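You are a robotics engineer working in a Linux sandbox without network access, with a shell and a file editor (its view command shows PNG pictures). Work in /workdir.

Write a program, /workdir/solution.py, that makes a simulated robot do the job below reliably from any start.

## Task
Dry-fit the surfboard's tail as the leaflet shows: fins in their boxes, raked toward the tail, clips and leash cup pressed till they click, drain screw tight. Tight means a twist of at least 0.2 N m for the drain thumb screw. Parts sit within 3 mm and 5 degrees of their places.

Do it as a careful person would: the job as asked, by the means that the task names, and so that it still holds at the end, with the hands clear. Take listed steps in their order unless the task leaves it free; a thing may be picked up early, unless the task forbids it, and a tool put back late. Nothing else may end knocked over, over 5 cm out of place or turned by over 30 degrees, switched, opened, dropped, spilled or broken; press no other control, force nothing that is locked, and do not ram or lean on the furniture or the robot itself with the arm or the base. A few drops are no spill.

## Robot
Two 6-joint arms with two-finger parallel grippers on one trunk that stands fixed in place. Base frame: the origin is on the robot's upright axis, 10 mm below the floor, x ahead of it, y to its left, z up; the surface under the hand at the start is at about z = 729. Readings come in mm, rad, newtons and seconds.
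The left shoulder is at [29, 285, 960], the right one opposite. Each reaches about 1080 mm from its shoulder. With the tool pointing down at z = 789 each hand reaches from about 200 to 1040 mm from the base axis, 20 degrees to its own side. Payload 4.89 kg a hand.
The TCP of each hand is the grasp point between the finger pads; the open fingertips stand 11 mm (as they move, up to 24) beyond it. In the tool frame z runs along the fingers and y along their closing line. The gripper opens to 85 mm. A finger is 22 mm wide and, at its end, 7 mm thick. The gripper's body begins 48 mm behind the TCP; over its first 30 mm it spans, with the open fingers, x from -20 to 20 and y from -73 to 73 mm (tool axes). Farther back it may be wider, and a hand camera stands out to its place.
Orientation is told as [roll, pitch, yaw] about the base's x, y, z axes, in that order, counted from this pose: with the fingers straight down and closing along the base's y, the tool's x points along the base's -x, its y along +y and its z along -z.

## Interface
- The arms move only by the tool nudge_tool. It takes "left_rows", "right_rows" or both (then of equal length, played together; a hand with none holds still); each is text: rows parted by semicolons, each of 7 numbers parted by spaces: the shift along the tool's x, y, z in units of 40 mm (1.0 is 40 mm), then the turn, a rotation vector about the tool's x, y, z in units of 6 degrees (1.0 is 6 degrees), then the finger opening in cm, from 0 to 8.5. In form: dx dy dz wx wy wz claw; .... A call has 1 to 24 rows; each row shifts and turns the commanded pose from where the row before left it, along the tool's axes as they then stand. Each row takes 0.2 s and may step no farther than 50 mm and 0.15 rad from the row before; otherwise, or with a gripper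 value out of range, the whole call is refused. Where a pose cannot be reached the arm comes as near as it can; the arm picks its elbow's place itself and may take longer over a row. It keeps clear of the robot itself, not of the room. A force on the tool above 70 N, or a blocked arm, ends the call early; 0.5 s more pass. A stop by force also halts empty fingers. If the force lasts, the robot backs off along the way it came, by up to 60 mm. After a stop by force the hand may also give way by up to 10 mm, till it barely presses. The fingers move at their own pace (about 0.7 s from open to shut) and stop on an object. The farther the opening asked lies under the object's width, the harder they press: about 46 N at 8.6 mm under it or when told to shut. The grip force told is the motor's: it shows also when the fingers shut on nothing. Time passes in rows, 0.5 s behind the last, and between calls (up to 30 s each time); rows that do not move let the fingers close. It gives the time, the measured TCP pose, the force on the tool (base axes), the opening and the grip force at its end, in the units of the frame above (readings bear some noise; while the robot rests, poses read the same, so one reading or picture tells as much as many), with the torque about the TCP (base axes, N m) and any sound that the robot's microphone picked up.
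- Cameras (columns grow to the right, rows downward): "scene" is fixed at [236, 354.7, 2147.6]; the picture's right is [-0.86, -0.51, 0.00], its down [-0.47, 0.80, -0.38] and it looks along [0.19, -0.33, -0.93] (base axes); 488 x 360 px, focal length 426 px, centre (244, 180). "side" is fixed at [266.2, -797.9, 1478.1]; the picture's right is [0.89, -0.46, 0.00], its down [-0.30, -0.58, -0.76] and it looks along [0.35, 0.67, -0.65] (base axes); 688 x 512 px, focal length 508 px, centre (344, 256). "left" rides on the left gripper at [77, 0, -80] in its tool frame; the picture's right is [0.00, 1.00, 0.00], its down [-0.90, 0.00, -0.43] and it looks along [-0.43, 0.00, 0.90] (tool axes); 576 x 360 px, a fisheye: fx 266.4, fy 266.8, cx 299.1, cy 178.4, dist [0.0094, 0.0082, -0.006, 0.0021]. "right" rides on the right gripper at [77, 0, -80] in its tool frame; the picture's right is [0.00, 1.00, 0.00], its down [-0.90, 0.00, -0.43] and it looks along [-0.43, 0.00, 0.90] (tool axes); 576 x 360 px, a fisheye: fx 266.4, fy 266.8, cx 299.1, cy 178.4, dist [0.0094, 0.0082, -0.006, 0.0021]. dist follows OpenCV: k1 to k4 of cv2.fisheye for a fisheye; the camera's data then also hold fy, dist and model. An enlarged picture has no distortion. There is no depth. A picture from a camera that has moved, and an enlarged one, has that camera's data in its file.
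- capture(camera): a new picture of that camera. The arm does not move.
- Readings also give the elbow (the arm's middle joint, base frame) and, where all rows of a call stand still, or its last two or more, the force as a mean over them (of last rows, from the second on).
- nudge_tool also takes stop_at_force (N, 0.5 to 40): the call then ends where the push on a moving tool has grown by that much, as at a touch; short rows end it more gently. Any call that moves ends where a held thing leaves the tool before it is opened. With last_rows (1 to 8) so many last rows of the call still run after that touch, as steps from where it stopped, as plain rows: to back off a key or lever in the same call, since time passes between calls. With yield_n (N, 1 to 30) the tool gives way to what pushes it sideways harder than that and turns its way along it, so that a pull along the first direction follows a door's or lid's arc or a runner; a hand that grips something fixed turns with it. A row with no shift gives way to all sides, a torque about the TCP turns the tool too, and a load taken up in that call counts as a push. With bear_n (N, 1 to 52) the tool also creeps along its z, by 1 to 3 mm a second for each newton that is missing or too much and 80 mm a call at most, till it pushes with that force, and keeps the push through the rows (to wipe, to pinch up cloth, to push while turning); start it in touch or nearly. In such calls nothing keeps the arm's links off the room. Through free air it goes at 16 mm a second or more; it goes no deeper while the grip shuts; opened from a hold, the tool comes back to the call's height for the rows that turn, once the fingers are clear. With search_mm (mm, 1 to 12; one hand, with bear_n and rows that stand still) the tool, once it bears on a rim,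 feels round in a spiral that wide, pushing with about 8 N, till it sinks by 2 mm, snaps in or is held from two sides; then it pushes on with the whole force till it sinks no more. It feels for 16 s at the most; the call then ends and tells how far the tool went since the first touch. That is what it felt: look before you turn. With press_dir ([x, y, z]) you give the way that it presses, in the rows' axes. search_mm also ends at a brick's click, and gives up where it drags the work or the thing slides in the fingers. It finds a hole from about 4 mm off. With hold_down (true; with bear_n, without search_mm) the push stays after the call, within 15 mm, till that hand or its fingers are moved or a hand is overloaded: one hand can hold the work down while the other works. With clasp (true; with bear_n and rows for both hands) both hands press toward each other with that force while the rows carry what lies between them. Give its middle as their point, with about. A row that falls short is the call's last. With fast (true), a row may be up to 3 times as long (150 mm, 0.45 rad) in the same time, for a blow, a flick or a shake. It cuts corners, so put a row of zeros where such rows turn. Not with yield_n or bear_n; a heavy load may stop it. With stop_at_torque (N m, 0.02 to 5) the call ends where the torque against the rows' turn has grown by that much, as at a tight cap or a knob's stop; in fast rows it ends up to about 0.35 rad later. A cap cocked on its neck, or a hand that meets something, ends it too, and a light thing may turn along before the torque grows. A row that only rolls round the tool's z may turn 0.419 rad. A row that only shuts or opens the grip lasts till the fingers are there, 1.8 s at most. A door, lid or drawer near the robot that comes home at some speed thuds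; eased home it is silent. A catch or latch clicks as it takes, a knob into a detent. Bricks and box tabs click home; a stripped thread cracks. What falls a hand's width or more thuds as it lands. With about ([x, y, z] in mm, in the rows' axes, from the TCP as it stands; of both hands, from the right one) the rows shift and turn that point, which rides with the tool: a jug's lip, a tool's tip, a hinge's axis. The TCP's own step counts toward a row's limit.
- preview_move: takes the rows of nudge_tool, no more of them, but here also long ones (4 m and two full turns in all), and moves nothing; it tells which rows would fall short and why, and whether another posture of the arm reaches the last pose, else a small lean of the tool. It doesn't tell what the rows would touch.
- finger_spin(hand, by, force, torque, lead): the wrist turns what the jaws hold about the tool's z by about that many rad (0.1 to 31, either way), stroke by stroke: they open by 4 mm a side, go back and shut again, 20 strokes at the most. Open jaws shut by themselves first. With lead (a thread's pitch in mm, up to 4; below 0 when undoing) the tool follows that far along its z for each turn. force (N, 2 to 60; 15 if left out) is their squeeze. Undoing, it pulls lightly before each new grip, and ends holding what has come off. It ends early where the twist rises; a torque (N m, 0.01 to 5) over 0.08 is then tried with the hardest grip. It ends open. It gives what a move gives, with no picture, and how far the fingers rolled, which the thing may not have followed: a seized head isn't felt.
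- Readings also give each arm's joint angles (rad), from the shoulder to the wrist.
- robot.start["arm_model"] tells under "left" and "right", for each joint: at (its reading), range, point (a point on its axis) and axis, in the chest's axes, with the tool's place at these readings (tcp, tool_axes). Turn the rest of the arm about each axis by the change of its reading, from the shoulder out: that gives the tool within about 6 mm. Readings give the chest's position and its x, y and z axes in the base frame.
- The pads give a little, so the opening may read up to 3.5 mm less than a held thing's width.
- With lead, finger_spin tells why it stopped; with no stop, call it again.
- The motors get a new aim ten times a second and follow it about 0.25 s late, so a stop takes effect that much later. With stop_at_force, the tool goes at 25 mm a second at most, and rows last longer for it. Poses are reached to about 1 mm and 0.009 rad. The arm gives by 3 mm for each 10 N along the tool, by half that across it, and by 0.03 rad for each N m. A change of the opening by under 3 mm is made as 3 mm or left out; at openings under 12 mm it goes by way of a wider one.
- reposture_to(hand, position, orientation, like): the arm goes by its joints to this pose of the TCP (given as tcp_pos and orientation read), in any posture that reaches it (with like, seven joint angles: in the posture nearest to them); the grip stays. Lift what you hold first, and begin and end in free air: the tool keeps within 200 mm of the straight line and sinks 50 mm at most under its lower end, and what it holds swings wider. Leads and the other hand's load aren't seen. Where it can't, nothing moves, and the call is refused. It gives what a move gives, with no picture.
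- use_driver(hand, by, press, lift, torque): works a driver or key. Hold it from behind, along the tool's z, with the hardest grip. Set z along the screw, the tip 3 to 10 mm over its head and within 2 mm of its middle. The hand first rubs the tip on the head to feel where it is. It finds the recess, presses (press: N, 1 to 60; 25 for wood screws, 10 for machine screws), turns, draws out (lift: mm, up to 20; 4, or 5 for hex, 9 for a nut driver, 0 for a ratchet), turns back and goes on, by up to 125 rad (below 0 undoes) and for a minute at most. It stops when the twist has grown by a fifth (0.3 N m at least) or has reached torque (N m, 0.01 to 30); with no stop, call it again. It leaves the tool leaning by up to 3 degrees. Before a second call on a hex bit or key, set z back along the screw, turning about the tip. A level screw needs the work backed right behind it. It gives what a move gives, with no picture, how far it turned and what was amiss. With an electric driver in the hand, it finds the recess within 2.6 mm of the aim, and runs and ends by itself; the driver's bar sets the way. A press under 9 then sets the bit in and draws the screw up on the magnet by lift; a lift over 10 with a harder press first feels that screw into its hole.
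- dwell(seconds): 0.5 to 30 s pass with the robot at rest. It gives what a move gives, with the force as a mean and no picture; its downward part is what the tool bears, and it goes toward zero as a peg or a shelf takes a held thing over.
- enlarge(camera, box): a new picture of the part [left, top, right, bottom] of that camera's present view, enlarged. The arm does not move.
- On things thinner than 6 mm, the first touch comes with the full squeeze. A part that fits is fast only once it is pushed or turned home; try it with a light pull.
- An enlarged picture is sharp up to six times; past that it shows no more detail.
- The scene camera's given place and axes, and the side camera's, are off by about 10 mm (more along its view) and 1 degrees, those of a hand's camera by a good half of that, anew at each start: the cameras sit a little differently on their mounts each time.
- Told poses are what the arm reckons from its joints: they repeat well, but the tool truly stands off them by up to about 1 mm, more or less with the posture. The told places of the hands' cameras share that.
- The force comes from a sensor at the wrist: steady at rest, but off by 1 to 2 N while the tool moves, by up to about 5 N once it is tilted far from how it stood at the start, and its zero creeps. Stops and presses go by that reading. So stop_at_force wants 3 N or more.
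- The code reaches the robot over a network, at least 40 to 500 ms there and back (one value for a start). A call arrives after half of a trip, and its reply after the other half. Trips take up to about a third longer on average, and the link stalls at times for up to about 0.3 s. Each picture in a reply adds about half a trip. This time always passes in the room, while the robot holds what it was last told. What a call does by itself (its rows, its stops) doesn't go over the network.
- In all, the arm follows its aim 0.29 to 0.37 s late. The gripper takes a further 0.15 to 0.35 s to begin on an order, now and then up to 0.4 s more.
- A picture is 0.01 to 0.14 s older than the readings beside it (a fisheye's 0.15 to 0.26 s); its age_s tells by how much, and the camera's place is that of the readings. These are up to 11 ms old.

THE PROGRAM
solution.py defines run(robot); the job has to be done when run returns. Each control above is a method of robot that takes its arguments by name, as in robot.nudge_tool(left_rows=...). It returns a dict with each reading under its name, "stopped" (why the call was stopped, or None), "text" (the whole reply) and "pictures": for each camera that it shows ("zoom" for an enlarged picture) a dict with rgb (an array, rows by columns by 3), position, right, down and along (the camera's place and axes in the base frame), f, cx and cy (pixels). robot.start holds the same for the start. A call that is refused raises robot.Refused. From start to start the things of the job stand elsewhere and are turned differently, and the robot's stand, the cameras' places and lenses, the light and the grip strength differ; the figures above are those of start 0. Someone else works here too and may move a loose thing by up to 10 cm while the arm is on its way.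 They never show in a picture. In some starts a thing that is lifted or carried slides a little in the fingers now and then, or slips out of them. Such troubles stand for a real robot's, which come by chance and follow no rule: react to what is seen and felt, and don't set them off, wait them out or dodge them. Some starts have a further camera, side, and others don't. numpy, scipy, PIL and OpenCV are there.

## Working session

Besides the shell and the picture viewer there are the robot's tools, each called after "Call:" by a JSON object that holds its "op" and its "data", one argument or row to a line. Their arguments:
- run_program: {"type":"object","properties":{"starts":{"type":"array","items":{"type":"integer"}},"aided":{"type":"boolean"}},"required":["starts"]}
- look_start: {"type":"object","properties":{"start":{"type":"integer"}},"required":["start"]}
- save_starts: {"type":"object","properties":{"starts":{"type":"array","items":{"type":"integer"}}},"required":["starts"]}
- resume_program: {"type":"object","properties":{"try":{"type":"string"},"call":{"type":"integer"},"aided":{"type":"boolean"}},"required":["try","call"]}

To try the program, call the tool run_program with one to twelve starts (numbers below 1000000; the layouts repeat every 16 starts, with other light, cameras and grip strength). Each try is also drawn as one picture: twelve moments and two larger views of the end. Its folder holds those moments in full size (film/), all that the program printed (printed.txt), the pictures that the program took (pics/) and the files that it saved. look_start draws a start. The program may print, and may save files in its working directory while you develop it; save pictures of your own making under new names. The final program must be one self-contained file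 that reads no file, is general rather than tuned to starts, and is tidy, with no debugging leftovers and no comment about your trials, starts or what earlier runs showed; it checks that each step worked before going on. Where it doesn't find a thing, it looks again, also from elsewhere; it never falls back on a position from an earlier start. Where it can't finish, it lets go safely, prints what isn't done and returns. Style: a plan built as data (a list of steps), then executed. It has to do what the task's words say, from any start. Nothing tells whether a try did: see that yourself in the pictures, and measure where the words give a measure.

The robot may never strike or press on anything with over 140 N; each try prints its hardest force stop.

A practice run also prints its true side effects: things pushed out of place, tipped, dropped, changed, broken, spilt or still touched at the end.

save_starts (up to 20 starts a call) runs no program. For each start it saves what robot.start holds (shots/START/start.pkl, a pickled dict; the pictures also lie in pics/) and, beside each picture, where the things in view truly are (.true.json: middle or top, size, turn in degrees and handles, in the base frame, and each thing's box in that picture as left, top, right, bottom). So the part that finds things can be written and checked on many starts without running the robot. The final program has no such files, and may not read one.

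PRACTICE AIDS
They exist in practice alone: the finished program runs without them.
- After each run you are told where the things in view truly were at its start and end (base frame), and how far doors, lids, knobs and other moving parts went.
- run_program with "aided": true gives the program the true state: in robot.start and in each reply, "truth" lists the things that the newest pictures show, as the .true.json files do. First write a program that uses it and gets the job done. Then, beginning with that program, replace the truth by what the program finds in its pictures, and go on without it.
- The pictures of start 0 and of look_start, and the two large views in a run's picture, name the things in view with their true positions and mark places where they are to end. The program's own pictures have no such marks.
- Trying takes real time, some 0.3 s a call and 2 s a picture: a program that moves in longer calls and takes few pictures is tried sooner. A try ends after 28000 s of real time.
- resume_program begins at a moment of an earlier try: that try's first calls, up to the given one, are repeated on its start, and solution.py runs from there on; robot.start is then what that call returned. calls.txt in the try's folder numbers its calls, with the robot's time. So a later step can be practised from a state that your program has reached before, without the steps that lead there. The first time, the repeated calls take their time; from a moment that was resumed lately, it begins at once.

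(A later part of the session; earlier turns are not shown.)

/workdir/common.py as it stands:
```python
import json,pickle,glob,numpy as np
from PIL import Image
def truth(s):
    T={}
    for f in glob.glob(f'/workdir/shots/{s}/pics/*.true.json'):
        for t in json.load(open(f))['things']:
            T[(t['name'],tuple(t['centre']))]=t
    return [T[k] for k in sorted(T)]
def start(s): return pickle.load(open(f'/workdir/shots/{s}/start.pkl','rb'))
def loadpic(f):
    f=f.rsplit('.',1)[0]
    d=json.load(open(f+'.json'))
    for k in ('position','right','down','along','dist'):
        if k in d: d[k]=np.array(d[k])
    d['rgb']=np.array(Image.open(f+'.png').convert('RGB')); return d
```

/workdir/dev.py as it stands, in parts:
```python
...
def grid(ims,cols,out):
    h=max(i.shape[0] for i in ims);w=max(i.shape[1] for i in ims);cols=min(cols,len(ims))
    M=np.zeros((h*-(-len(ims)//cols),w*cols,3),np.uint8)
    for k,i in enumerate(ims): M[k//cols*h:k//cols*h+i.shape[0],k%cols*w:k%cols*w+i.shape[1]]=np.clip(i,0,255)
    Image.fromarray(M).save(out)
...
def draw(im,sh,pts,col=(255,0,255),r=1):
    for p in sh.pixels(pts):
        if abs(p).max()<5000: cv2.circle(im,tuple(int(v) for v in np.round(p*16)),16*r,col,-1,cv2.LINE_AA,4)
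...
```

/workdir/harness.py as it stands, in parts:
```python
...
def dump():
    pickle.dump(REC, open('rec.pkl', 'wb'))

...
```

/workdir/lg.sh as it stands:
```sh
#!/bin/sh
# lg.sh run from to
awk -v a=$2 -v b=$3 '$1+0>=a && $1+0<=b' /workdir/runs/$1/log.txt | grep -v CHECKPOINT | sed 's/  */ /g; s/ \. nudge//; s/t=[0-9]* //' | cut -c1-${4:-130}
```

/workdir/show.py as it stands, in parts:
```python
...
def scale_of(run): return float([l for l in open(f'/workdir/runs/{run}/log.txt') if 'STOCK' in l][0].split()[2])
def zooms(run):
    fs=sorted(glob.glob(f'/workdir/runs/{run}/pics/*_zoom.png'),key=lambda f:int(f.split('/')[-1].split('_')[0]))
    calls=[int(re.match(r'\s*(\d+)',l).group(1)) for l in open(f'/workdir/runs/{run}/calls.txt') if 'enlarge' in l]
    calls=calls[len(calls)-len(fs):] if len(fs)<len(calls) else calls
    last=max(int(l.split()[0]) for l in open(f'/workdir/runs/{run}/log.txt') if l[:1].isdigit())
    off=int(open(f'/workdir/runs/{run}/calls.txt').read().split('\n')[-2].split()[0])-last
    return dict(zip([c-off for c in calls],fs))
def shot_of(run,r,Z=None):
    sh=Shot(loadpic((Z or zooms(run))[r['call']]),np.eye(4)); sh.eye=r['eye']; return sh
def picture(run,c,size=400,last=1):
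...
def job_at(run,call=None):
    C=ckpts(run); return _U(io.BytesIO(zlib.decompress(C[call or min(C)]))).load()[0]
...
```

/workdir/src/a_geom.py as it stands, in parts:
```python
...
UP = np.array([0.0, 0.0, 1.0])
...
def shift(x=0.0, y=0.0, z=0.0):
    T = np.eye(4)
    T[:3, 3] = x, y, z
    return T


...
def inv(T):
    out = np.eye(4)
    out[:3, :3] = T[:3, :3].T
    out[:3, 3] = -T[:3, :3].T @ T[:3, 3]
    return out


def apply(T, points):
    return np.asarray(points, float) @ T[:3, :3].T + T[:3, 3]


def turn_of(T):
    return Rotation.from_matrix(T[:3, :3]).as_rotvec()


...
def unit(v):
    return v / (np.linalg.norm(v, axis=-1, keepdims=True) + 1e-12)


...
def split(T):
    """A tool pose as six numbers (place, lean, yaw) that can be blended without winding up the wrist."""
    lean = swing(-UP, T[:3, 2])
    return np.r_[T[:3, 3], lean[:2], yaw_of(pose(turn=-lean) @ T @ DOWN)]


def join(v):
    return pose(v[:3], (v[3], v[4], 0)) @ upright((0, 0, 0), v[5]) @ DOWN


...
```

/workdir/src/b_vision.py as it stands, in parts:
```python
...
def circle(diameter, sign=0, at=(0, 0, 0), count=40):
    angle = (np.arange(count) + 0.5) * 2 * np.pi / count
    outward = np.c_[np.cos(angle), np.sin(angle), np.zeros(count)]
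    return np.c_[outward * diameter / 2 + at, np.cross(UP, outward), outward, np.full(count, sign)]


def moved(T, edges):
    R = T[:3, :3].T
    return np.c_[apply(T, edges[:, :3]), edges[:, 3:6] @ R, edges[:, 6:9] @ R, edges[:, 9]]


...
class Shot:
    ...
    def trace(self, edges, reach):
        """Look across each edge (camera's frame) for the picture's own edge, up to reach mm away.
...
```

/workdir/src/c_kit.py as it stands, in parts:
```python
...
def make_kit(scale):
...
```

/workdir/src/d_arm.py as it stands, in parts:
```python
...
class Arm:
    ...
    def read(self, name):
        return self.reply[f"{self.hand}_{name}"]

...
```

View /workdir/v/m.png

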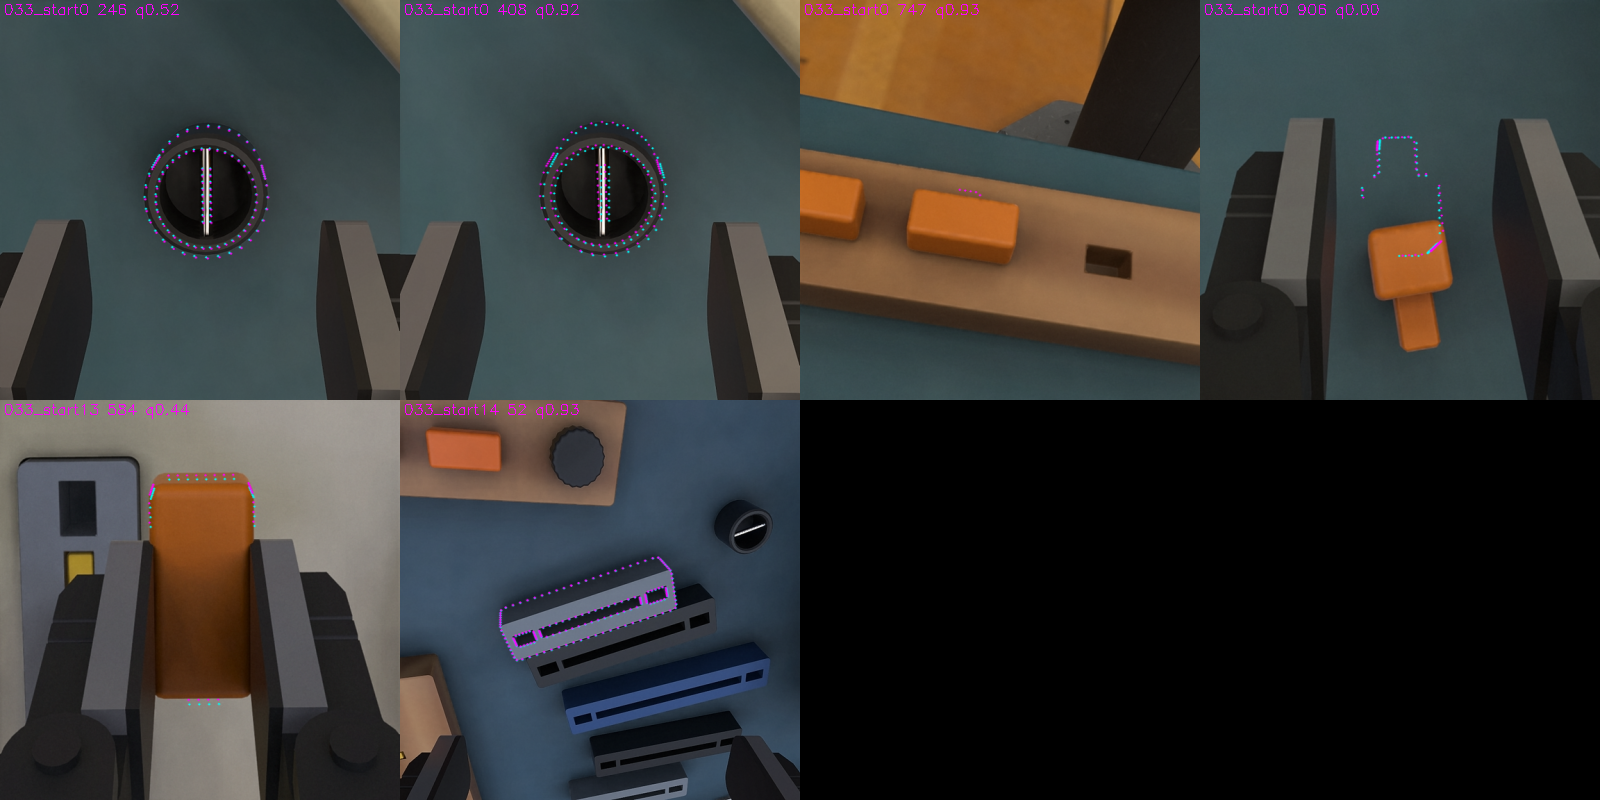

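```bash
cd /workdir && sh lg.sh 033_start15 335 420 150 | grep -v genexpr | grep -E 'GAUGE|HAND|SUNK|stop=10|>' | head -40; sh lg.sh 033_start1 290 400 150 | grep -E 'GAUGE|HAND|SUNK|stop=10|>|SETB' | head -40; grep -h SUNK runs/033_start7/log.txt | tr '\n' ';'
```

```text
341 GAUGE 0.87 [-1.21 -0.74 -0.53 | -3 -5 2]
341 > insert front right
345 HAND 0.96 [1.34 0.13 0.15 | 0 0 -1]
353 l stop=10 [985. 373. 850.5] F [ 0.6 0.9 -0.2] w 5.6 TOUCH 
353 SUNK 7.0 of 13.2
356 HAND 0.97 [0.08 0.03 0.10 | -0 -0 -1]
363 l stop=10 [985. 373.1 850.6] F [0.4 0.3 0.3] w 5.6 TOUCH 
363 SUNK 7.0 of 13.2
366 HAND 0.97 [0.22 -0.07 0.09 | -0 -0 -1]
372 l stop=10 [985. 373.3 850.1] F [0.9 0.2 0.4] w 5.6 TOUCH 
372 SUNK 7.8 of 13.2
375 HAND 0.96 [0.02 0.03 0.05 | 0 -0 -1]
381 l stop=10 [985. 373.2 850.4] F [0.7 0.6 0.8] w 5.6 TOUCH 
381 SUNK 7.3 of 13.2
384 HAND 0.96 [-0.27 0.27 0.02 | 1 -0 -1]
391 l stop=10 [984.8 373.9 850.7] F [0.5 0.5 0.7] w 5.6 TOUCH 
391 SUNK 7.0 of 13.2
394 HAND 0.97 [0.22 -0.29 0.10 | -0 -0 -1]
401 l stop=10 [984.4 373.1 850.7] F [0.8 0.9 0.9] w 5.6 TOUCH 
401 SUNK 7.2 of 13.2
404 HAND 0.97 [-0.01 0.31 0.05 | 0 -0 -1]
409 l stop=10 [984.8 373.9 850.5] F [ 0.9 -0.3 0.7] w 5.6 TOUCH 
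409 SUNK 7.3 of 13.2
412 HAND 0.98 [-0.17 -0.11 0.03 | 0 -0 -1]
417 l stop=10 [984.2 372.9 850.6] F [ 1. 0.8 -0.2] w 5.6 TOUCH 
417 SUNK 7.4 of 13.2
292 HAND 0.79 [1.71 0.13 -0.13 | 0 1 0]
293 fit <genexpr> 0.95 [0.38 -1.12 0.32 | 0 1 1]
293 fit <genexpr> 0.41 [0.40 -0.24 0.40 | 0 1 0]
293 fit <genexpr> 0.95 [0.37 0.87 0.31 | 0 1 1]
293 fit <genexpr> 0.95 [-1.61 -1.12 0.33 | 0 1 1]
293 fit <genexpr> 0.41 [-1.59 -0.20 0.41 | 0 1 0]
293 fit <genexpr> 0.95 [-1.62 0.87 0.32 | 0 1 1]
293 fit <genexpr> 0.62 [1.51 -1.30 -0.21 | 0 -0 1]
293 fit <genexpr> 0.12 [1.47 -0.35 -0.13 | 0 -0 3]
293 fit <genexpr> 0.62 [1.47 0.69 -0.24 | 0 -0 1]
299 l stop=10 [689.5 240.2 847.7] F [ 1.4 0.3 -0.2] w 6.1 TOUCH 
299 SUNK 7.7 of 13.8
302 HAND 0.77 [0.02 0.11 -0.17 | -0 0 -0]
303 fit <genexpr> 0.94 [0.56 -1.24 0.41 | 0 1 1]
303 fit <genexpr> 0.42 [0.58 -0.87 0.47 | 0 1 0]
303 fit <genexpr> 0.94 [0.56 0.75 0.40 | 0 1 1]
303 fit <genexpr> 0.94 [-1.43 -1.24 0.42 | 0 1 1]
303 fit <genexpr> 0.42 [-1.41 -0.87 0.48 | 0 1 0]
303 fit <genexpr> 0.94 [-1.43 0.75 0.42 | 0 1 1]
303 fit <genexpr> 0.63 [1.24 -1.47 -0.32 | 0 -1 1]
303 fit <genexpr> 0.15 [1.34 -0.93 -0.19 | 0 -0 3]
303 fit <genexpr> 0.63 [1.56 0.56 -0.19 | 0 -0 1]
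307 l stop=10 [689.5 241.3 847.8] F [ 0.6 -0.1 0.2] w 6.1 TOUCH 
307 SUNK 7.5 of 13.8
310 HAND 0.80 [0.20 -0.24 -0.19 | 0 0 -0]
311 fit <genexpr> 0.95 [0.74 -0.97 0.10 | 0 1 2]
311 fit <genexpr> 0.42 [0.77 -0.21 0.20 | 0 0 -1]
311 fit <genexpr> 0.95 [0.74 1.02 0.10 | 0 1 2]
311 fit <genexpr> 0.95 [-1.25 -0.97 0.12 | 0 1 2]
311 fit <genexpr> 0.42 [-1.22 -0.23 0.21 | 0 0 -1]
311 fit <genexpr> 0.95 [-1.25 1.02 0.11 | 0 1 2]
311 fit <genexpr> 0.76 [2.65 -0.99 0.04 | 0 1 2]
311 fit <genexpr> 0.09 [2.17 -0.10 -0.14 | 0 -0 2]
311 fit <genexpr> 0.72 [2.62 0.99 0.01 | 0 1 2]
314 l stop=10 [689.7 239.6 847.3] F [ 0.7 -0.2 0.7] w 6.1 TOUCH 
314 SUNK 7.1 of 13.8
317 HAND 0.81 [-0.50 -0.10 -0.20 | -0 0 -0]
318 fit <genexpr> 0.94 [0.36 -1.03 0.24 | 0 1 1]
318 fit <genexpr> 0.40 [0.38 -0.41 0.33 | 0 1 2]
318 fit <genexpr> 0.94 [0.35 0.96 0.23 | 0 1 1]
78 SUNK 13.3 of 14.1;103 SUNK 12.9 of 13.8;128 SUNK 13.2 of 13.7;155 SUNK 13.4 of 13.2;197 SUNK 13.4 of 13.8;224 SUNK 13.0 of 12.4;253 SUNK 14.1 of 14.0;282 SUNK 7.3 of 12.9;327 SUNK 14.6 of 15.0;364 SUNK 14.6 of 15.0;404 SUNK 14.5 of 15.0;448 SUNK 15.2 of 15.0;483 SUNK 14.8 of 15.0;503 SUNK 1.9 of 10.7;511 SUNK 1.7 of 10.7;518 SUNK 1.4 of 10.7;529 SUNK 2.3 of 10.7;538 SUNK 2.0 of 10.7;548 SUNK 2.2 of 10.7;558 SUNK 1.5 of 10.7;570 SUNK 10.6 of 10.7;601 SUNK 10.2 of 10.7;631 SUNK 10.1 of 10.7;663 SUNK 10.0 of 10.7;695 SUNK 9.2 of 10.7;
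```

```bash
cd /workdir && sed -i 's/grep -v CHECKPOINT/grep -v -e CHECKPOINT -e genexpr/' lg.sh && sh lg.sh 033_start1 283 301 150; sh lg.sh 033_start1 358 400 150 | grep -E 'GAUGE|HAND|SUNK|stop=10|>|SETB|inspect'; echo; sh lg.sh 033_start7 486 572 150 | grep -E 'GAUGE|HAND|SUNK|stop=10|>|SETB|inspect'; python3 show.py 033_start1 289 292 293 033_start7 497 498 564
```

```text
283 l [688.5 241.8 858.4] F [ 0.7 0.2 -1.1] w 6.1 
284 l [688.3 242.1 858.4] F [ 0.6 0.6 -1. ] w 6.1 
285 l [688.7 242.1 857.5] F [ 0.8 0.3 -0.8] w 6.1 
286 l [689. 241.8 858.3] F [ 0.7 0.2 -1.1] w 6.1 
287 l [688.9 242.2 858. ] F [ 1. 0.5 -1.1] w 6.1 
288 l stop=10 [689.4 240.6 848.2] F [1.1 0.2 0.3] w 6.1 TOUCH 
288 SUNK 6.9 of 13.8
289 l [688.7 243.6 857.7] F [ 0.8 -0.1 -1.2] w 6.1 
290 l [689.7 242.4 858.1] F [ 0.5 0.2 -1.2] w 6.1 
291 l [640.9 242.8 878.8] F [ 1.1 0.1 -1.1] w 6.1 
292 fit look_in_hand 0.79 [1.71 0.13 -0.13 | 0 1 0]
292 HAND 0.79 [1.71 0.13 -0.13 | 0 1 0]
294 l [689.8 241. 873. ] F [ 0.6 0.7 -1.1] w 6.1 
295 l [689.7 240.8 858.2] F [ 0.9 0.3 -0.8] w 6.1 
296 l [689.3 241. 857.9] F [ 0.8 0.4 -0.6] w 6.1 
297 l [689.2 240.4 858.4] F [ 0.9 0.2 -0.9] w 6.1 
298 l [689.5 240.4 858.3] F [ 0.8 0. -0.8] w 6.1 
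299 l stop=10 [689.5 240.2 847.7] F [ 1.4 0.3 -0.2] w 6.1 TOUCH 
299 SUNK 7.7 of 13.8
300 l [689.9 241.3 858.5] F [ 0.1 0.2 -1.2] w 6.1 
301 l [640.9 241.1 879. ] F [ 0.7 -0.1 -1.2] w 6.1 
360 l stop=10 [689.4 239.4 847. ] F [ 1.1 -0.2 -0.3] w 6.1 TOUCH 
360 SUNK 7.0 of 13.8
361 SETBACK the keel does not go into its seat
362 STEP 10 ('fit', 'keel', 'middle', 'inspect')
365 GAUGE 0.89 [-2.32 -1.32 1.04 | 2 102 4]
365 > insert middle
368 HAND 0.97 [0.30 0.35 -0.23 | -0 0 0]
379 l stop=10 [689.7 244.3 840.5] F [-0.8 0.6 8.6] w 6.1 
379 SUNK 13.2 of 13.8
384 fit inspect 0.95 [-0.12 0.02 0.40 | -1 -3 -2]
384 STEP 11 ('fit', 'large fin', 'front right', 'inspect')
384 > draw_fin large fin [813.65 -313.54 724.00 | 17 20 1813]
393 > hand_over right [700.00 -150.00 760.45 | 0 -2 1565] [-0.10 -0.00 55.43 | -3123 0 345]

487 fit inspect 0.96 [1.11 -0.00 -0.72 | 0 -1 0]
487 > pick left clip [478.63 -198.00 726.71 | 6 5 1402] [0.00 0.00 40.07 | 3142 -0 0] 25.168282699462218
493 > insert front left
496 HAND 1.00 [0.10 -0.26 -0.33 | -0 -8 -1]
503 l stop=10 [580.5 397.8 844. ] F [ 0. 0.5 -0.5] w 17.2 TOUCH 
503 SUNK 1.9 of 10.7
506 HAND 0.99 [0.06 0.19 0.00 | -0 -1 0]
511 l stop=10 [580.5 398.5 844.2] F [-0.2 -0.9 0. ] w 17.2 TOUCH 
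511 SUNK 1.7 of 10.7
514 HAND 0.99 [-0.05 -0.22 0.15 | 0 0 -1]
518 l stop=10 [580.6 398.7 844.7] F [-0.5 -1.3 1.2] w 17.2 TOUCH 
518 SUNK 1.4 of 10.7
521 HAND 0.99 [0.25 -0.01 0.13 | 0 2 -0]
529 l stop=10 [581.4 397.9 843.8] F [-0.6 -0.8 0.7] w 17.2 TOUCH 
529 SUNK 2.3 of 10.7
533 HAND 0.98 [-0.13 0.25 -0.11 | -0 -7 1]
538 l stop=10 [581.4 397.9 844.1] F [-0.6 -1.1 1.3] w 17.2 TOUCH 
538 SUNK 2.0 of 10.7
541 HAND 0.98 [-0.20 -0.10 0.05 | 1 4 -1]
548 l stop=10 [580.3 398. 843.9] F [-0.2 -1.3 0.2] w 17.2 TOUCH 
548 SUNK 2.2 of 10.7
551 HAND 0.99 [0.06 -0.02 -0.01 | 0 1 -0]
558 l stop=10 [580.6 398.9 844.6] F [-0.6 -1.5 0.9] w 17.2 TOUCH 
558 SUNK 1.5 of 10.7
562 HAND 0.98 [-0.04 0.14 0.02 | -0 -0 0]
570 l stop=10 [580.6 396.7 835.5] F [-1.5 -0.6 7.8] w 17.2 
570 SUNK 10.6 of 10.7Traceback (most recent call last):
  File "/workdir/show.py", line 34, in <module>
    else: ims.append(picture(run,int(a)))
                     ~~~~~~~^^^^^^^^^^^^
  File "/workdir/show.py", line 15, in picture
    im=loadpic(Z[c])['rgb'].copy(); txt=f'{run} {c}'
               ~^^^
KeyError: 289
```

```bash
cd /workdir && sh lg.sh 033_start1 268 283 150; grep -E '^49[67] ' runs/033_start7/log.txt | sort -k4 | tail -4; python3 - <<'EOF'
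import sys; sys.argv=['x']
exec(open('/workdir/show.py').read())
print([c for c in zooms('033_start1') if 268<c<295])
a=[c for c in zooms('033_start1') if 268<c<293]
grid([picture('033_start1',c) for c in a[-4:]]+[picture('033_start7',c) for c in (496,497,562,563)],4,'v/m.png')
EOF
```

```text
268 l [ 701.3 -125.3 895.2] F [ 0.6 0.1 -0.3] w 29.9 
269 l stop=6 [ 702.3 -141.1 825.5] F [0.7 0. 0.4] w 29.9 
270 l stop=6 [ 699.9 -141.7 822.3] F [ 0.5 0.2 -0.1] w 29.9 
271 l [ 700.4 -141.6 822.3] F [ 2. 0.3 -0.3] w 6.1 
272 r [ 700.4 -243.1 898. ] F [ 1.4 -3.7 0.7] w 20.1 
273 r [ 700.8 -304.5 932.1] F [ 1.5 -3.7 0.7] w 20.1 
274 r [ 629.7 -210.4 953.4] F [ 2. -1. 1.8] w 85.3 
275 r [ 625. -207.5 954.5] F [ 2.4 -0.4 2.6] w 85.3 
276 GAUGE 0.88 [-1.68 -1.96 0.45 | -7 -2 8]
276 > insert middle
277 r [ 401.4 -681.1 1119.6] F [-0.1 0.3 -0.8] w 85.3 
278 r [ 400. -679.6 1119.6] F [-0.1 -0.3 -0.3] w 85.3 
279 l [639.6 243. 878.9] F [ 1.2 -0.2 -1.4] w 6.1 
280 fit look_in_hand 0.96 [0.51 -0.32 -0.20 | 0 0 -0]
280 HAND 0.96 [0.51 -0.32 -0.20 | 0 0 -0]
282 l [688.4 242.2 872.3] F [ 0.8 0.1 -1. ] w 6.1 
283 l [688.5 241.8 858.4] F [ 0.7 0.2 -1.1] w 6.1 
497   fit <genexpr> 0.99 [1.23 -1.25 0.16 | -0 0 -0]
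497   fit <genexpr> 0.99 [1.23 0.74 0.16 | -0 0 -0]
496   fit look_in_hand 1.00 [0.10 -0.26 -0.33 | -0 -8 -1]
496 HAND 1.00 [0.10 -0.26 -0.33 | -0 -8 -1]
[276, 280, 281, 292, 293]
```

View /workdir/v/m.png

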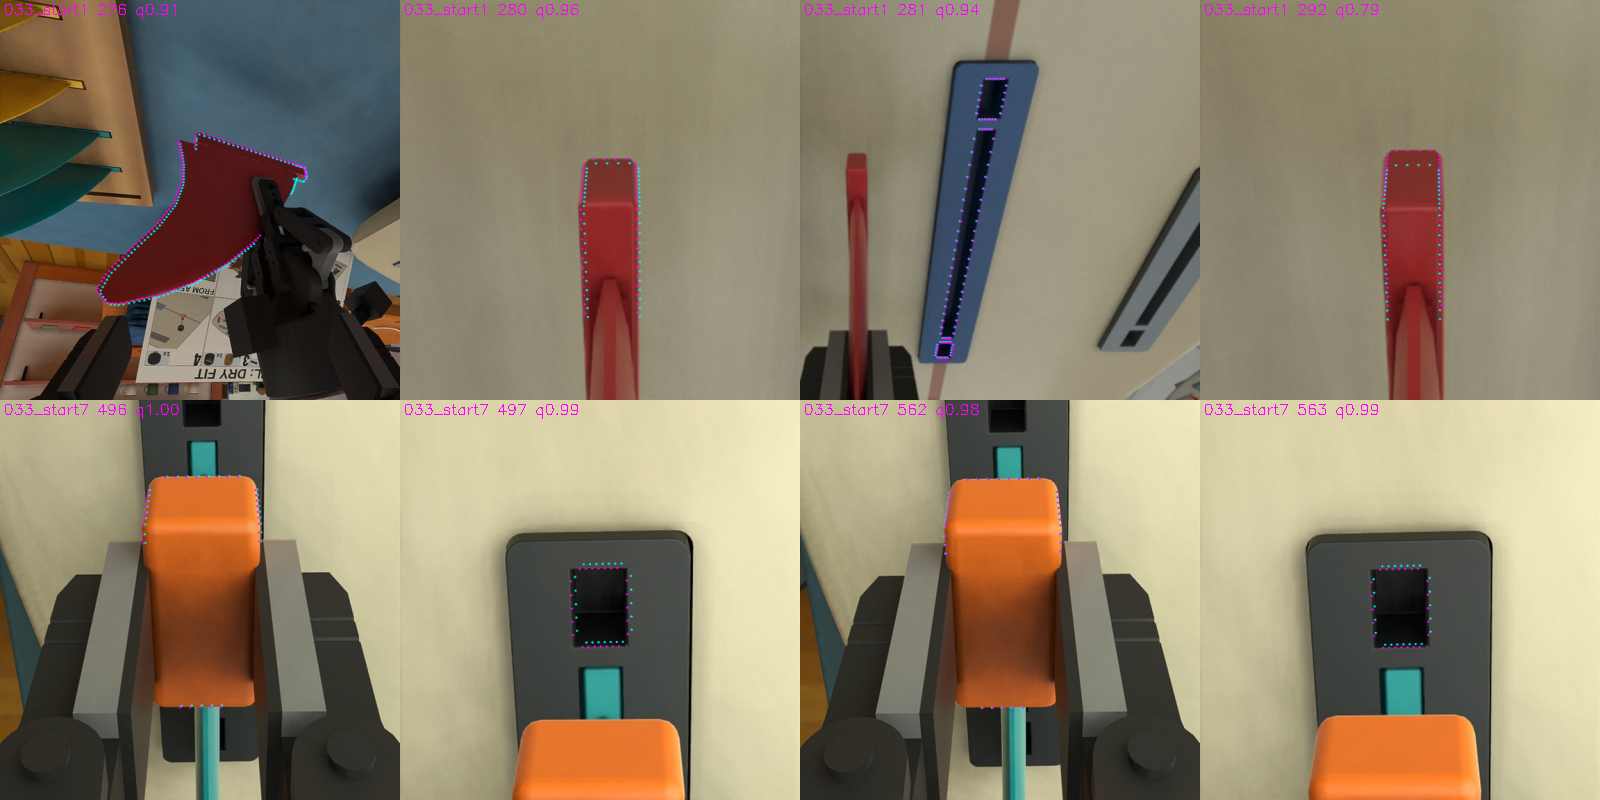

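```bash
cd /workdir && cat > stats.py <<'EOF'
import sys,re,glob,collections
S=collections.defaultdict(list)
for pre in sys.argv[1:]:
  for f in sorted(glob.glob(f'runs/{pre}*/log.txt')):
    step=None;n=collections.OrderedDict()
    for l in open(f):
        m=re.search(r"STEP \d+ \('fit', '(.*?)', '(.*?)'",l)
        if m: step=m.groups()
        m=re.search(r'SUNK (\S+) of',l)
        if m: n.setdefault(step,[]).append(float(m.group(1)))
    for k,v in n.items(): S[k[0]].append((f.split('/')[1],k[1],v))
for k,v in S.items():
    print(k,len(v),'; '.join('%s %s %d:%s'%(a[:3]+'/'+a[9:],b,len(c),c[:3]) for a,b,c in v if len(c)>1))
EOF
python3 stats.py 025 026 027 030 033; sh lg.sh 033_start15 341 353;  sh lg.sh 033_start15 418 930 150 | grep -E 'GAUGE|SUNK|>' | awk '/SUNK/{printf "%s ",$3;next}{print}' | cut -c1-170
```

```text
short box 37 
medium box 37 030/2 front left 2:[0.5, 9.7]; 033/2 front left 2:[1.1, 10.4]
long box 19 
collar 18 030/3 drain 2:[0.7, 11.3]
cup 18 030/4 leash 2:[1.1, 9.2]
screw 18 030/11 drain 2:[1.7, 5.0]
keel 17 033/1 middle 9:[6.9, 7.7, 7.5]
large fin 31 030/11 front left 2:[0.4, 11.9]; 033/15 front right 48:[7.0, 7.0, 7.8]
small fin 24 
clip 58 030/12 front left 4:[2.1, 2.9, 1.6]; 030/12 middle 2:[2.4, 9.6]; 030/5 front left 8:[1.9, 1.8, 1.4]; 030/5 front right 6:[1.3, 1.5, 1.9]; 030/9 front right 2:[2.7, 10.5]; 033/1 front right 6:[2.0, 1.7, 1.7]; 033/13 front left 4:[2.6, 2.7, 1.7]; 033/7 front left 8:[1.9, 1.7, 1.4]
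341 GAUGE 0.87 [-1.21 -0.74 -0.53 | -3 -5 2]
341 > insert front right
342 r [ 399.7 -680.2 1120.3] F [ 0.2 -1.2 -0.1] w 85.1 
343 l [939. 380.1 919.4] F [ 0. 0.5 -0.7] w 5.6 
344 l [936.6 380.8 881.6] F [ 0.3 1. -1. ] w 5.6 
345 fit look_in_hand 0.96 [1.34 0.13 0.15 | 0 0 -1]
345 HAND 0.96 [1.34 0.13 0.15 | 0 0 -1]
347 l [984.7 372.1 877.5] F [ 0.5 0.7 -0.4] w 5.6 
348 l [985.1 373.3 875.7] F [ 0.7 0.8 -0.9] w 5.6 
349 l [985. 373.4 861.6] F [ 0.7 1.1 -0.1] w 5.6 
350 l [985.1 373.8 860.5] F [ 0.5 0.8 -1. ] w 5.6 
351 l [985.4 373.4 860.6] F [ 0.2 0.9 -0.4] w 5.6 
352 l [985.3 373.2 860.7] F [ 0.2 0.6 -0.5] w 5.6 
353 l stop=10 [985. 373. 850.5] F [ 0.6 0.9 -0.2] w 5.6 TOUCH 
353 SUNK 7.0 of 13.2
423 GAUGE 0.86 [0.13 -0.30 0.58 | 5 5 -2]
423 > insert front right
7.7 7.5 7.9 8.2 7.4 7.8 1.9 7.7 517 > hand_over left [700.00 -150.00 775.14 | 2 1 1570] [-79.12 0.00 92.64 | 2718 -0 1575]
526 > hand_over right [700.00 -150.00 775.14 | 1 -1 1571] [0.13 -0.00 54.01 | -3123 0 345]
539 GAUGE 0.87 [0.07 -0.99 -0.27 | -1 2 -2]
539 > insert front right
7.6 7.1 7.6 7.9 7.8 8.2 7.5 7.6 621 GAUGE 0.84 [-0.01 0.09 0.55 | 1 8 -3]
621 > insert front right
8.0 7.6 7.9 7.9 7.8 7.7 7.9 8.4 716 > hand_over left [700.00 -150.00 775.14 | 10 -7 1570] [-79.12 0.00 92.64 | 2718 -0 1575]
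725 > hand_over right [700.00 -150.00 775.14 | 1 -1 1571] [0.13 -0.00 54.01 | -3123 0 345]
738 GAUGE 0.88 [-0.16 -1.46 0.20 | 1 -4 1]
738 > insert front right
7.4 8.0 7.8 7.8 8.3 8.0 8.0 7.9 831 GAUGE 0.90 [0.09 -0.75 -0.18 | -2 5 -1]
831 > insert front right
7.4 7.3 6.8 7.3 7.4 7.6 7.7 7.3 930 > set_down left
```

```bash
cd /workdir && cat > t_x.py <<'EOF'
import sys; sys.argv=['x']
exec(open('/workdir/show.py').read())
rows=[]
for run in [os.path.basename(d) for d in sorted(glob.glob('runs/03[03]_*'))]:
    L=open(f'runs/{run}/log.txt').read().split('\n')
    if not any("'clip'" in l and 'STEP' in l for l in L): continue
    R=pickle.load(open(f'runs/{run}/rec.pkl','rb')); J=job_at(run); cam=J.fitter.camera@J.fitter.mount
    pos={int(l.split()[0]):np.array(re.search(r'\[(.*?)\]',l).group(1).split(),float) for l in L if '. nudge l' in l}
    for l in L:
        m=re.search(r"STEP \d+ \('fit', '(.*?)', '(.*?)'",l)
        if m: step=m.groups(); first=True
        if 'SUNK' in l and step[0]=='clip':
            c=int(l.split()[0]); s=float(l.split()[2])
            h=[r for r in R if 'look_in_hand' in r['who'] and r['call']<c][-1]
            m_=max([r for r in R if r['call']==h['call']+1],key=lambda r:r['q'])['T']
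            toolT=h['eye']@inv(cam); P=shift(*pos[c]-toolT[:3,3])@h['part']
            d=P[:3,3]-m_[:3,3]; ex=unit(toolT[:3,0]*(1,1,0)); ey=np.cross(UP,ex)
            hc=inv(h['guess'])@h['T']
            rows.append((run,step[1],s,d@ex,d@ey,np.arcsin(toolT[2,0]),*hc[:3,3],turn_of(hc)[1],first)); first=False
pickle.dump(rows,open('/tmp/rows.pkl','wb'))
for pit in sorted({round(r[5]/0.175) for r in rows}):
    rs=[r for r in rows if round(r[5]/0.175)==pit]
    print('pitch',pit,'hand',np.mean([r[6:10] for r in rs if r[10]],0).round(3),np.std([r[6:10] for r in rs if r[10]],0).round(3))
    print('  ok  ',' '.join('%.1f/%.1f'%r[3:5] for r in rs if r[2]>3))
    print('  fail',' '.join('%.1f/%.1f'%r[3:5] for r in rs if r[2]<=3))
EOF
python3 t_x.py
```

```text
pitch -1 hand [-0.81  0.17  0.    0.01] [0. 0. 0. 0.]
  ok   -0.3/-0.0
  fail 
pitch 0 hand [-0.11  0.06 -0.12  0.  ] [0.45 0.28 0.46 0.01]
  ok   -1.0/0.4 -1.3/0.5 -0.3/-0.9 -0.8/-0.6 -0.0/-0.6 -0.2/-0.4 -1.8/0.1 -0.5/0.1 -0.8/-0.7 -0.3/0.6 0.3/-0.0 0.2/0.3 -1.5/0.2 -1.4/0.7 -1.5/0.5 -0.4/0.0 -0.8/0.7 0.1/-0.4 -1.5/-0.2 -1.5/-0.1 -0.5/-0.5 -1.3/0.1 -1.9/0.1 -0.4/-0.1 -1.7/0.1 -0.6/0.4 0.5/-0.2 -0.2/-0.5 -0.3/-0.2
  fail 0.1/-1.1 0.2/-0.6 -0.0/-0.1 0.2/-0.5 -0.5/-0.7 -0.7/-0.5 -0.8/0.2 -0.4/-0.6 0.1/-0.4 -1.1/1.0 1.0/-0.4 -0.2/-0.9 -0.2/-0.2 -1.1/0.2 -1.2/-1.2 -0.2/-0.5 0.5/-0.6 -0.2/-1.0 -0.5/-0.5 -0.1/-0.7 -0.5/-1.3 0.1/-1.3 0.3/-0.6 -1.5/-0.3 -0.1/0.3 -0.7/-0.1 0.1/0.1 0.6/-0.0 -0.4/-0.6 -0.2/-0.6 -0.4/0.4 0.6/0.2 -0.2/-0.6
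pitch 2 hand [-0.29  0.13  0.39  0.01] [0.55 0.28 0.52 0.01]
  ok   0.1/-0.5 -0.4/0.9 -0.3/-0.4 0.3/-0.8 -0.0/-0.9 0.6/0.0 0.2/0.3 -0.0/-0.1 -0.0/-0.4 -0.6/0.5 -0.2/0.8 -0.2/0.3 -0.1/0.3 -0.6/-1.1 0.3/-0.1 0.8/-0.5 0.9/0.0 0.3/-0.4 0.2/-0.1 0.6/0.6 0.3/-0.6
  fail 
pitch 3 hand [ 0.54 -0.71  0.14 -0.01] [0. 0. 0. 0.]
  ok   -0.4/-0.2
  fail 
```

```bash
cd /workdir && for r in 033_start7 033_start8 033_start13 030_start5; do awk '/STEP/{if(s)print s; s=$5 $6 $7 $8} /SUNK/{k=$3"/"$5} /PROUD/{if(k){s=s" S"k;k=""} s=s" P"$3} END{print s}' runs/$r/log.txt | grep P | tr -d "',()" | tr '\n' ';'; echo; done; python3 - <<'EOF'
import sys; sys.argv=['x']
exec(open('/workdir/dev.py').read())
for st in (0,1,2,3):
    tr=truth(st); b=[t for t in tr if t['name']=='long fin box'][0]; sc=b['size'][0]/166
    t=[t for t in tr if t['name']=='lock clip'][0]; print(np.array(t['size'])/sc,(np.array(t['foot_top_z'])-b['foot_top_z'][0])/sc, np.array(b['size'])/sc)
EOF
```

```text
shortboxrearleft S13.3/14.1 P-0.7 P-0.8;mediumboxfrontleft S12.9/13.8 P-0.6 P-0.8;longboxmiddlepress S13.2/13.7 P-0.6 P-0.7;mediumboxfrontright S13.4/13.2 P-0.4 P-0.5;shortboxrearright S13.4/13.8 P-0.6 P-0.7;collardrainpress S13.0/12.4 P-1.0 P-1.1;cupleashclick S14.1/14.0 P0.5 P-0.9;screwdraintighten S7.3/12.9 P-0.7 P-0.7;clipfrontleftclick S10.6/10.7 P0.5 P-1.1;clipfrontrightclick S10.2/10.7 P0.6 P-0.9;cliprearleftclick S10.1/10.7 P0.7 P-0.9;cliprearrightclick S10.0/10.7 P0.4 P-0.9;clipmiddleclick S9.2/10.7 P0.6 P-0.8;
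shortboxrearleft S12.1/11.6 P0.4 P0.4;mediumboxfrontleft S9.2/9.9 P0.3 P0.1;longboxmiddlepress S10.6/11.7 P0.2 P0.1;mediumboxfrontright S10.0/11.8 P0.4 P0.2;shortboxrearright S10.3/11.1 P0.6 P0.4;collardrainpress S11.4/11.2 P-0.4 P-0.4;cupleashclick S12.7/12.6 P1.8 P0.4;screwdraintighten S6.1/11.4 P-0.3 P-0.3;clipfrontleftclick S3.1/9.7 P-0.4 P-0.4;clipfrontrightclick S10.2/9.7 P-0.5 P-0.5;cliprearleftclick S11.1/9.7 P-0.1 P-0.1;cliprearrightclick S11.1/9.7 P-0.0 P-0.0;clipmiddleclick S3.0/9.7 P-0.1 P-0.1;
shortboxrearleft S12.1/12.3 P-0.2 P-0.4;mediumboxfrontleft S12.7/12.6 P-0.2 P-0.3;longboxmiddlepress S11.9/12.3 P-0.2 P-0.3;mediumboxfrontright S10.3/10.0 P-0.2 P-0.4;shortboxrearright S11.5/11.7 P-0.1 P-0.2;collardrainpress S10.6/11.0 P-0.3 P-0.4;cupleashclick S12.8/12.6 P0.7 P-0.5;screwdraintighten S5.5/12.0 P-0.1 P-0.1;clipfrontleftclick S3.6/10.0 P0.9 P-0.3;clipfrontrightclick S10.4/10.0 P0.0 P0.0;cliprearleftclick S10.1/10.0 P1.3 P-0.1;cliprearrightclick S10.9/10.0 P-0.1 P-0.1;clipmiddleclick S10.4/10.0 P1.0 P-0.5;
shortboxrearleft S9.9/10.6 P-1.0 P-1.1;mediumboxfrontleft S9.6/10.9 P-1.0 P-1.0;longboxmiddlepress S5.8/5.9 P-1.0 P-1.0;mediumboxfrontright S11.0/11.1 P-0.9 P-1.0;shortboxrearright S10.2/10.4 P-1.0 P-1.1;collardrainpress S10.2/10.5 P-0.8 P-0.9;cupleashclick S10.6/10.4 P0.6 P-1.1;screwdraintighten S6.2/11.4 P-0.9 P-0.9;clipfrontleftclick S8.7/8.5 P0.3 P-0.7;clipfrontrightclick S8.7/8.4 P0.3 P-1.3;cliprearleftclick S9.3/9.5 P0.4 P-1.2;cliprearrightclick S9.4/9.5 P0.3 P-1.2;clipmiddleclick S8.8/9.5 P0.1 P-1.0;
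[33.58 16.31 24.95] [ 9.6  34.54] [166.    29.75  23.99]
[33.61 16.29 25.46] [ 9.17 33.61] [166.    29.53  24.44]
[34.24 15.56 24.9 ] [ 9.34 34.24] [166.    30.09  23.86]
[33.78 16.41 25.09] [ 8.69 33.78] [166.    29.92  24.13]
```

```bash
cd /workdir && cat > t_x.py <<'EOF'
import sys; sys.argv=['x']
exec(open('/workdir/show.py').read())
run='033_start0'; R=pickle.load(open(f'runs/{run}/rec.pkl','rb')); Z=zooms(run); k=make_kit(scale_of(run))['cup']; ims=[]
for c in (246,408):
    r=[r for r in R if r['call']==c][0]; sh=shot_of(run,r,Z); sh.blocks=r['blocks']
    e=r['edges'][r['vis']]; f,at,ac,z=sh.trace(moved(inv(sh.eye)@r['T'],e),0.8)
    im=np.clip(sh.image*2,0,255).astype(np.uint8).copy(); draw(im,sh,apply(r['T'],e[:,:3]))
    for p in at[f]: cv2.circle(im,tuple(int(v) for v in p.round()),1,(0,255,0),-1)
    c0=at.mean(0).astype(int); ims.append(cv2.resize(im[c0[1]-150:c0[1]+150,c0[0]-150:c0[0]+150],(600,600)))
    print(c,len(r['edges']),len(e),f.sum(),np.ptp(e[:,:3],axis=0))
grid(ims,2,'v/m.png')
EOF
python3 t_x.py; grep -h 'look_at' runs/03[03]*/log.txt | awk '{print $4}' | sort -n | head -40 | tr '\n' ' '
```

```text
246 104 104 86 [29.05 29.03 23.78]
408 104 104 103 [29.06 29.04 23.79]
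0.00 0.28 0.36 0.43 0.47 0.52 0.53 0.53 0.59 0.60 0.64 0.70 0.71 0.74 0.75 0.77 0.77 0.78 0.78 0.79 0.79 0.79 0.80 0.80 0.80 0.80 0.81 0.81 0.81 0.81 0.82 0.82 0.83 0.83 0.83 0.83 0.83 0.83 0.83 0.83 
```

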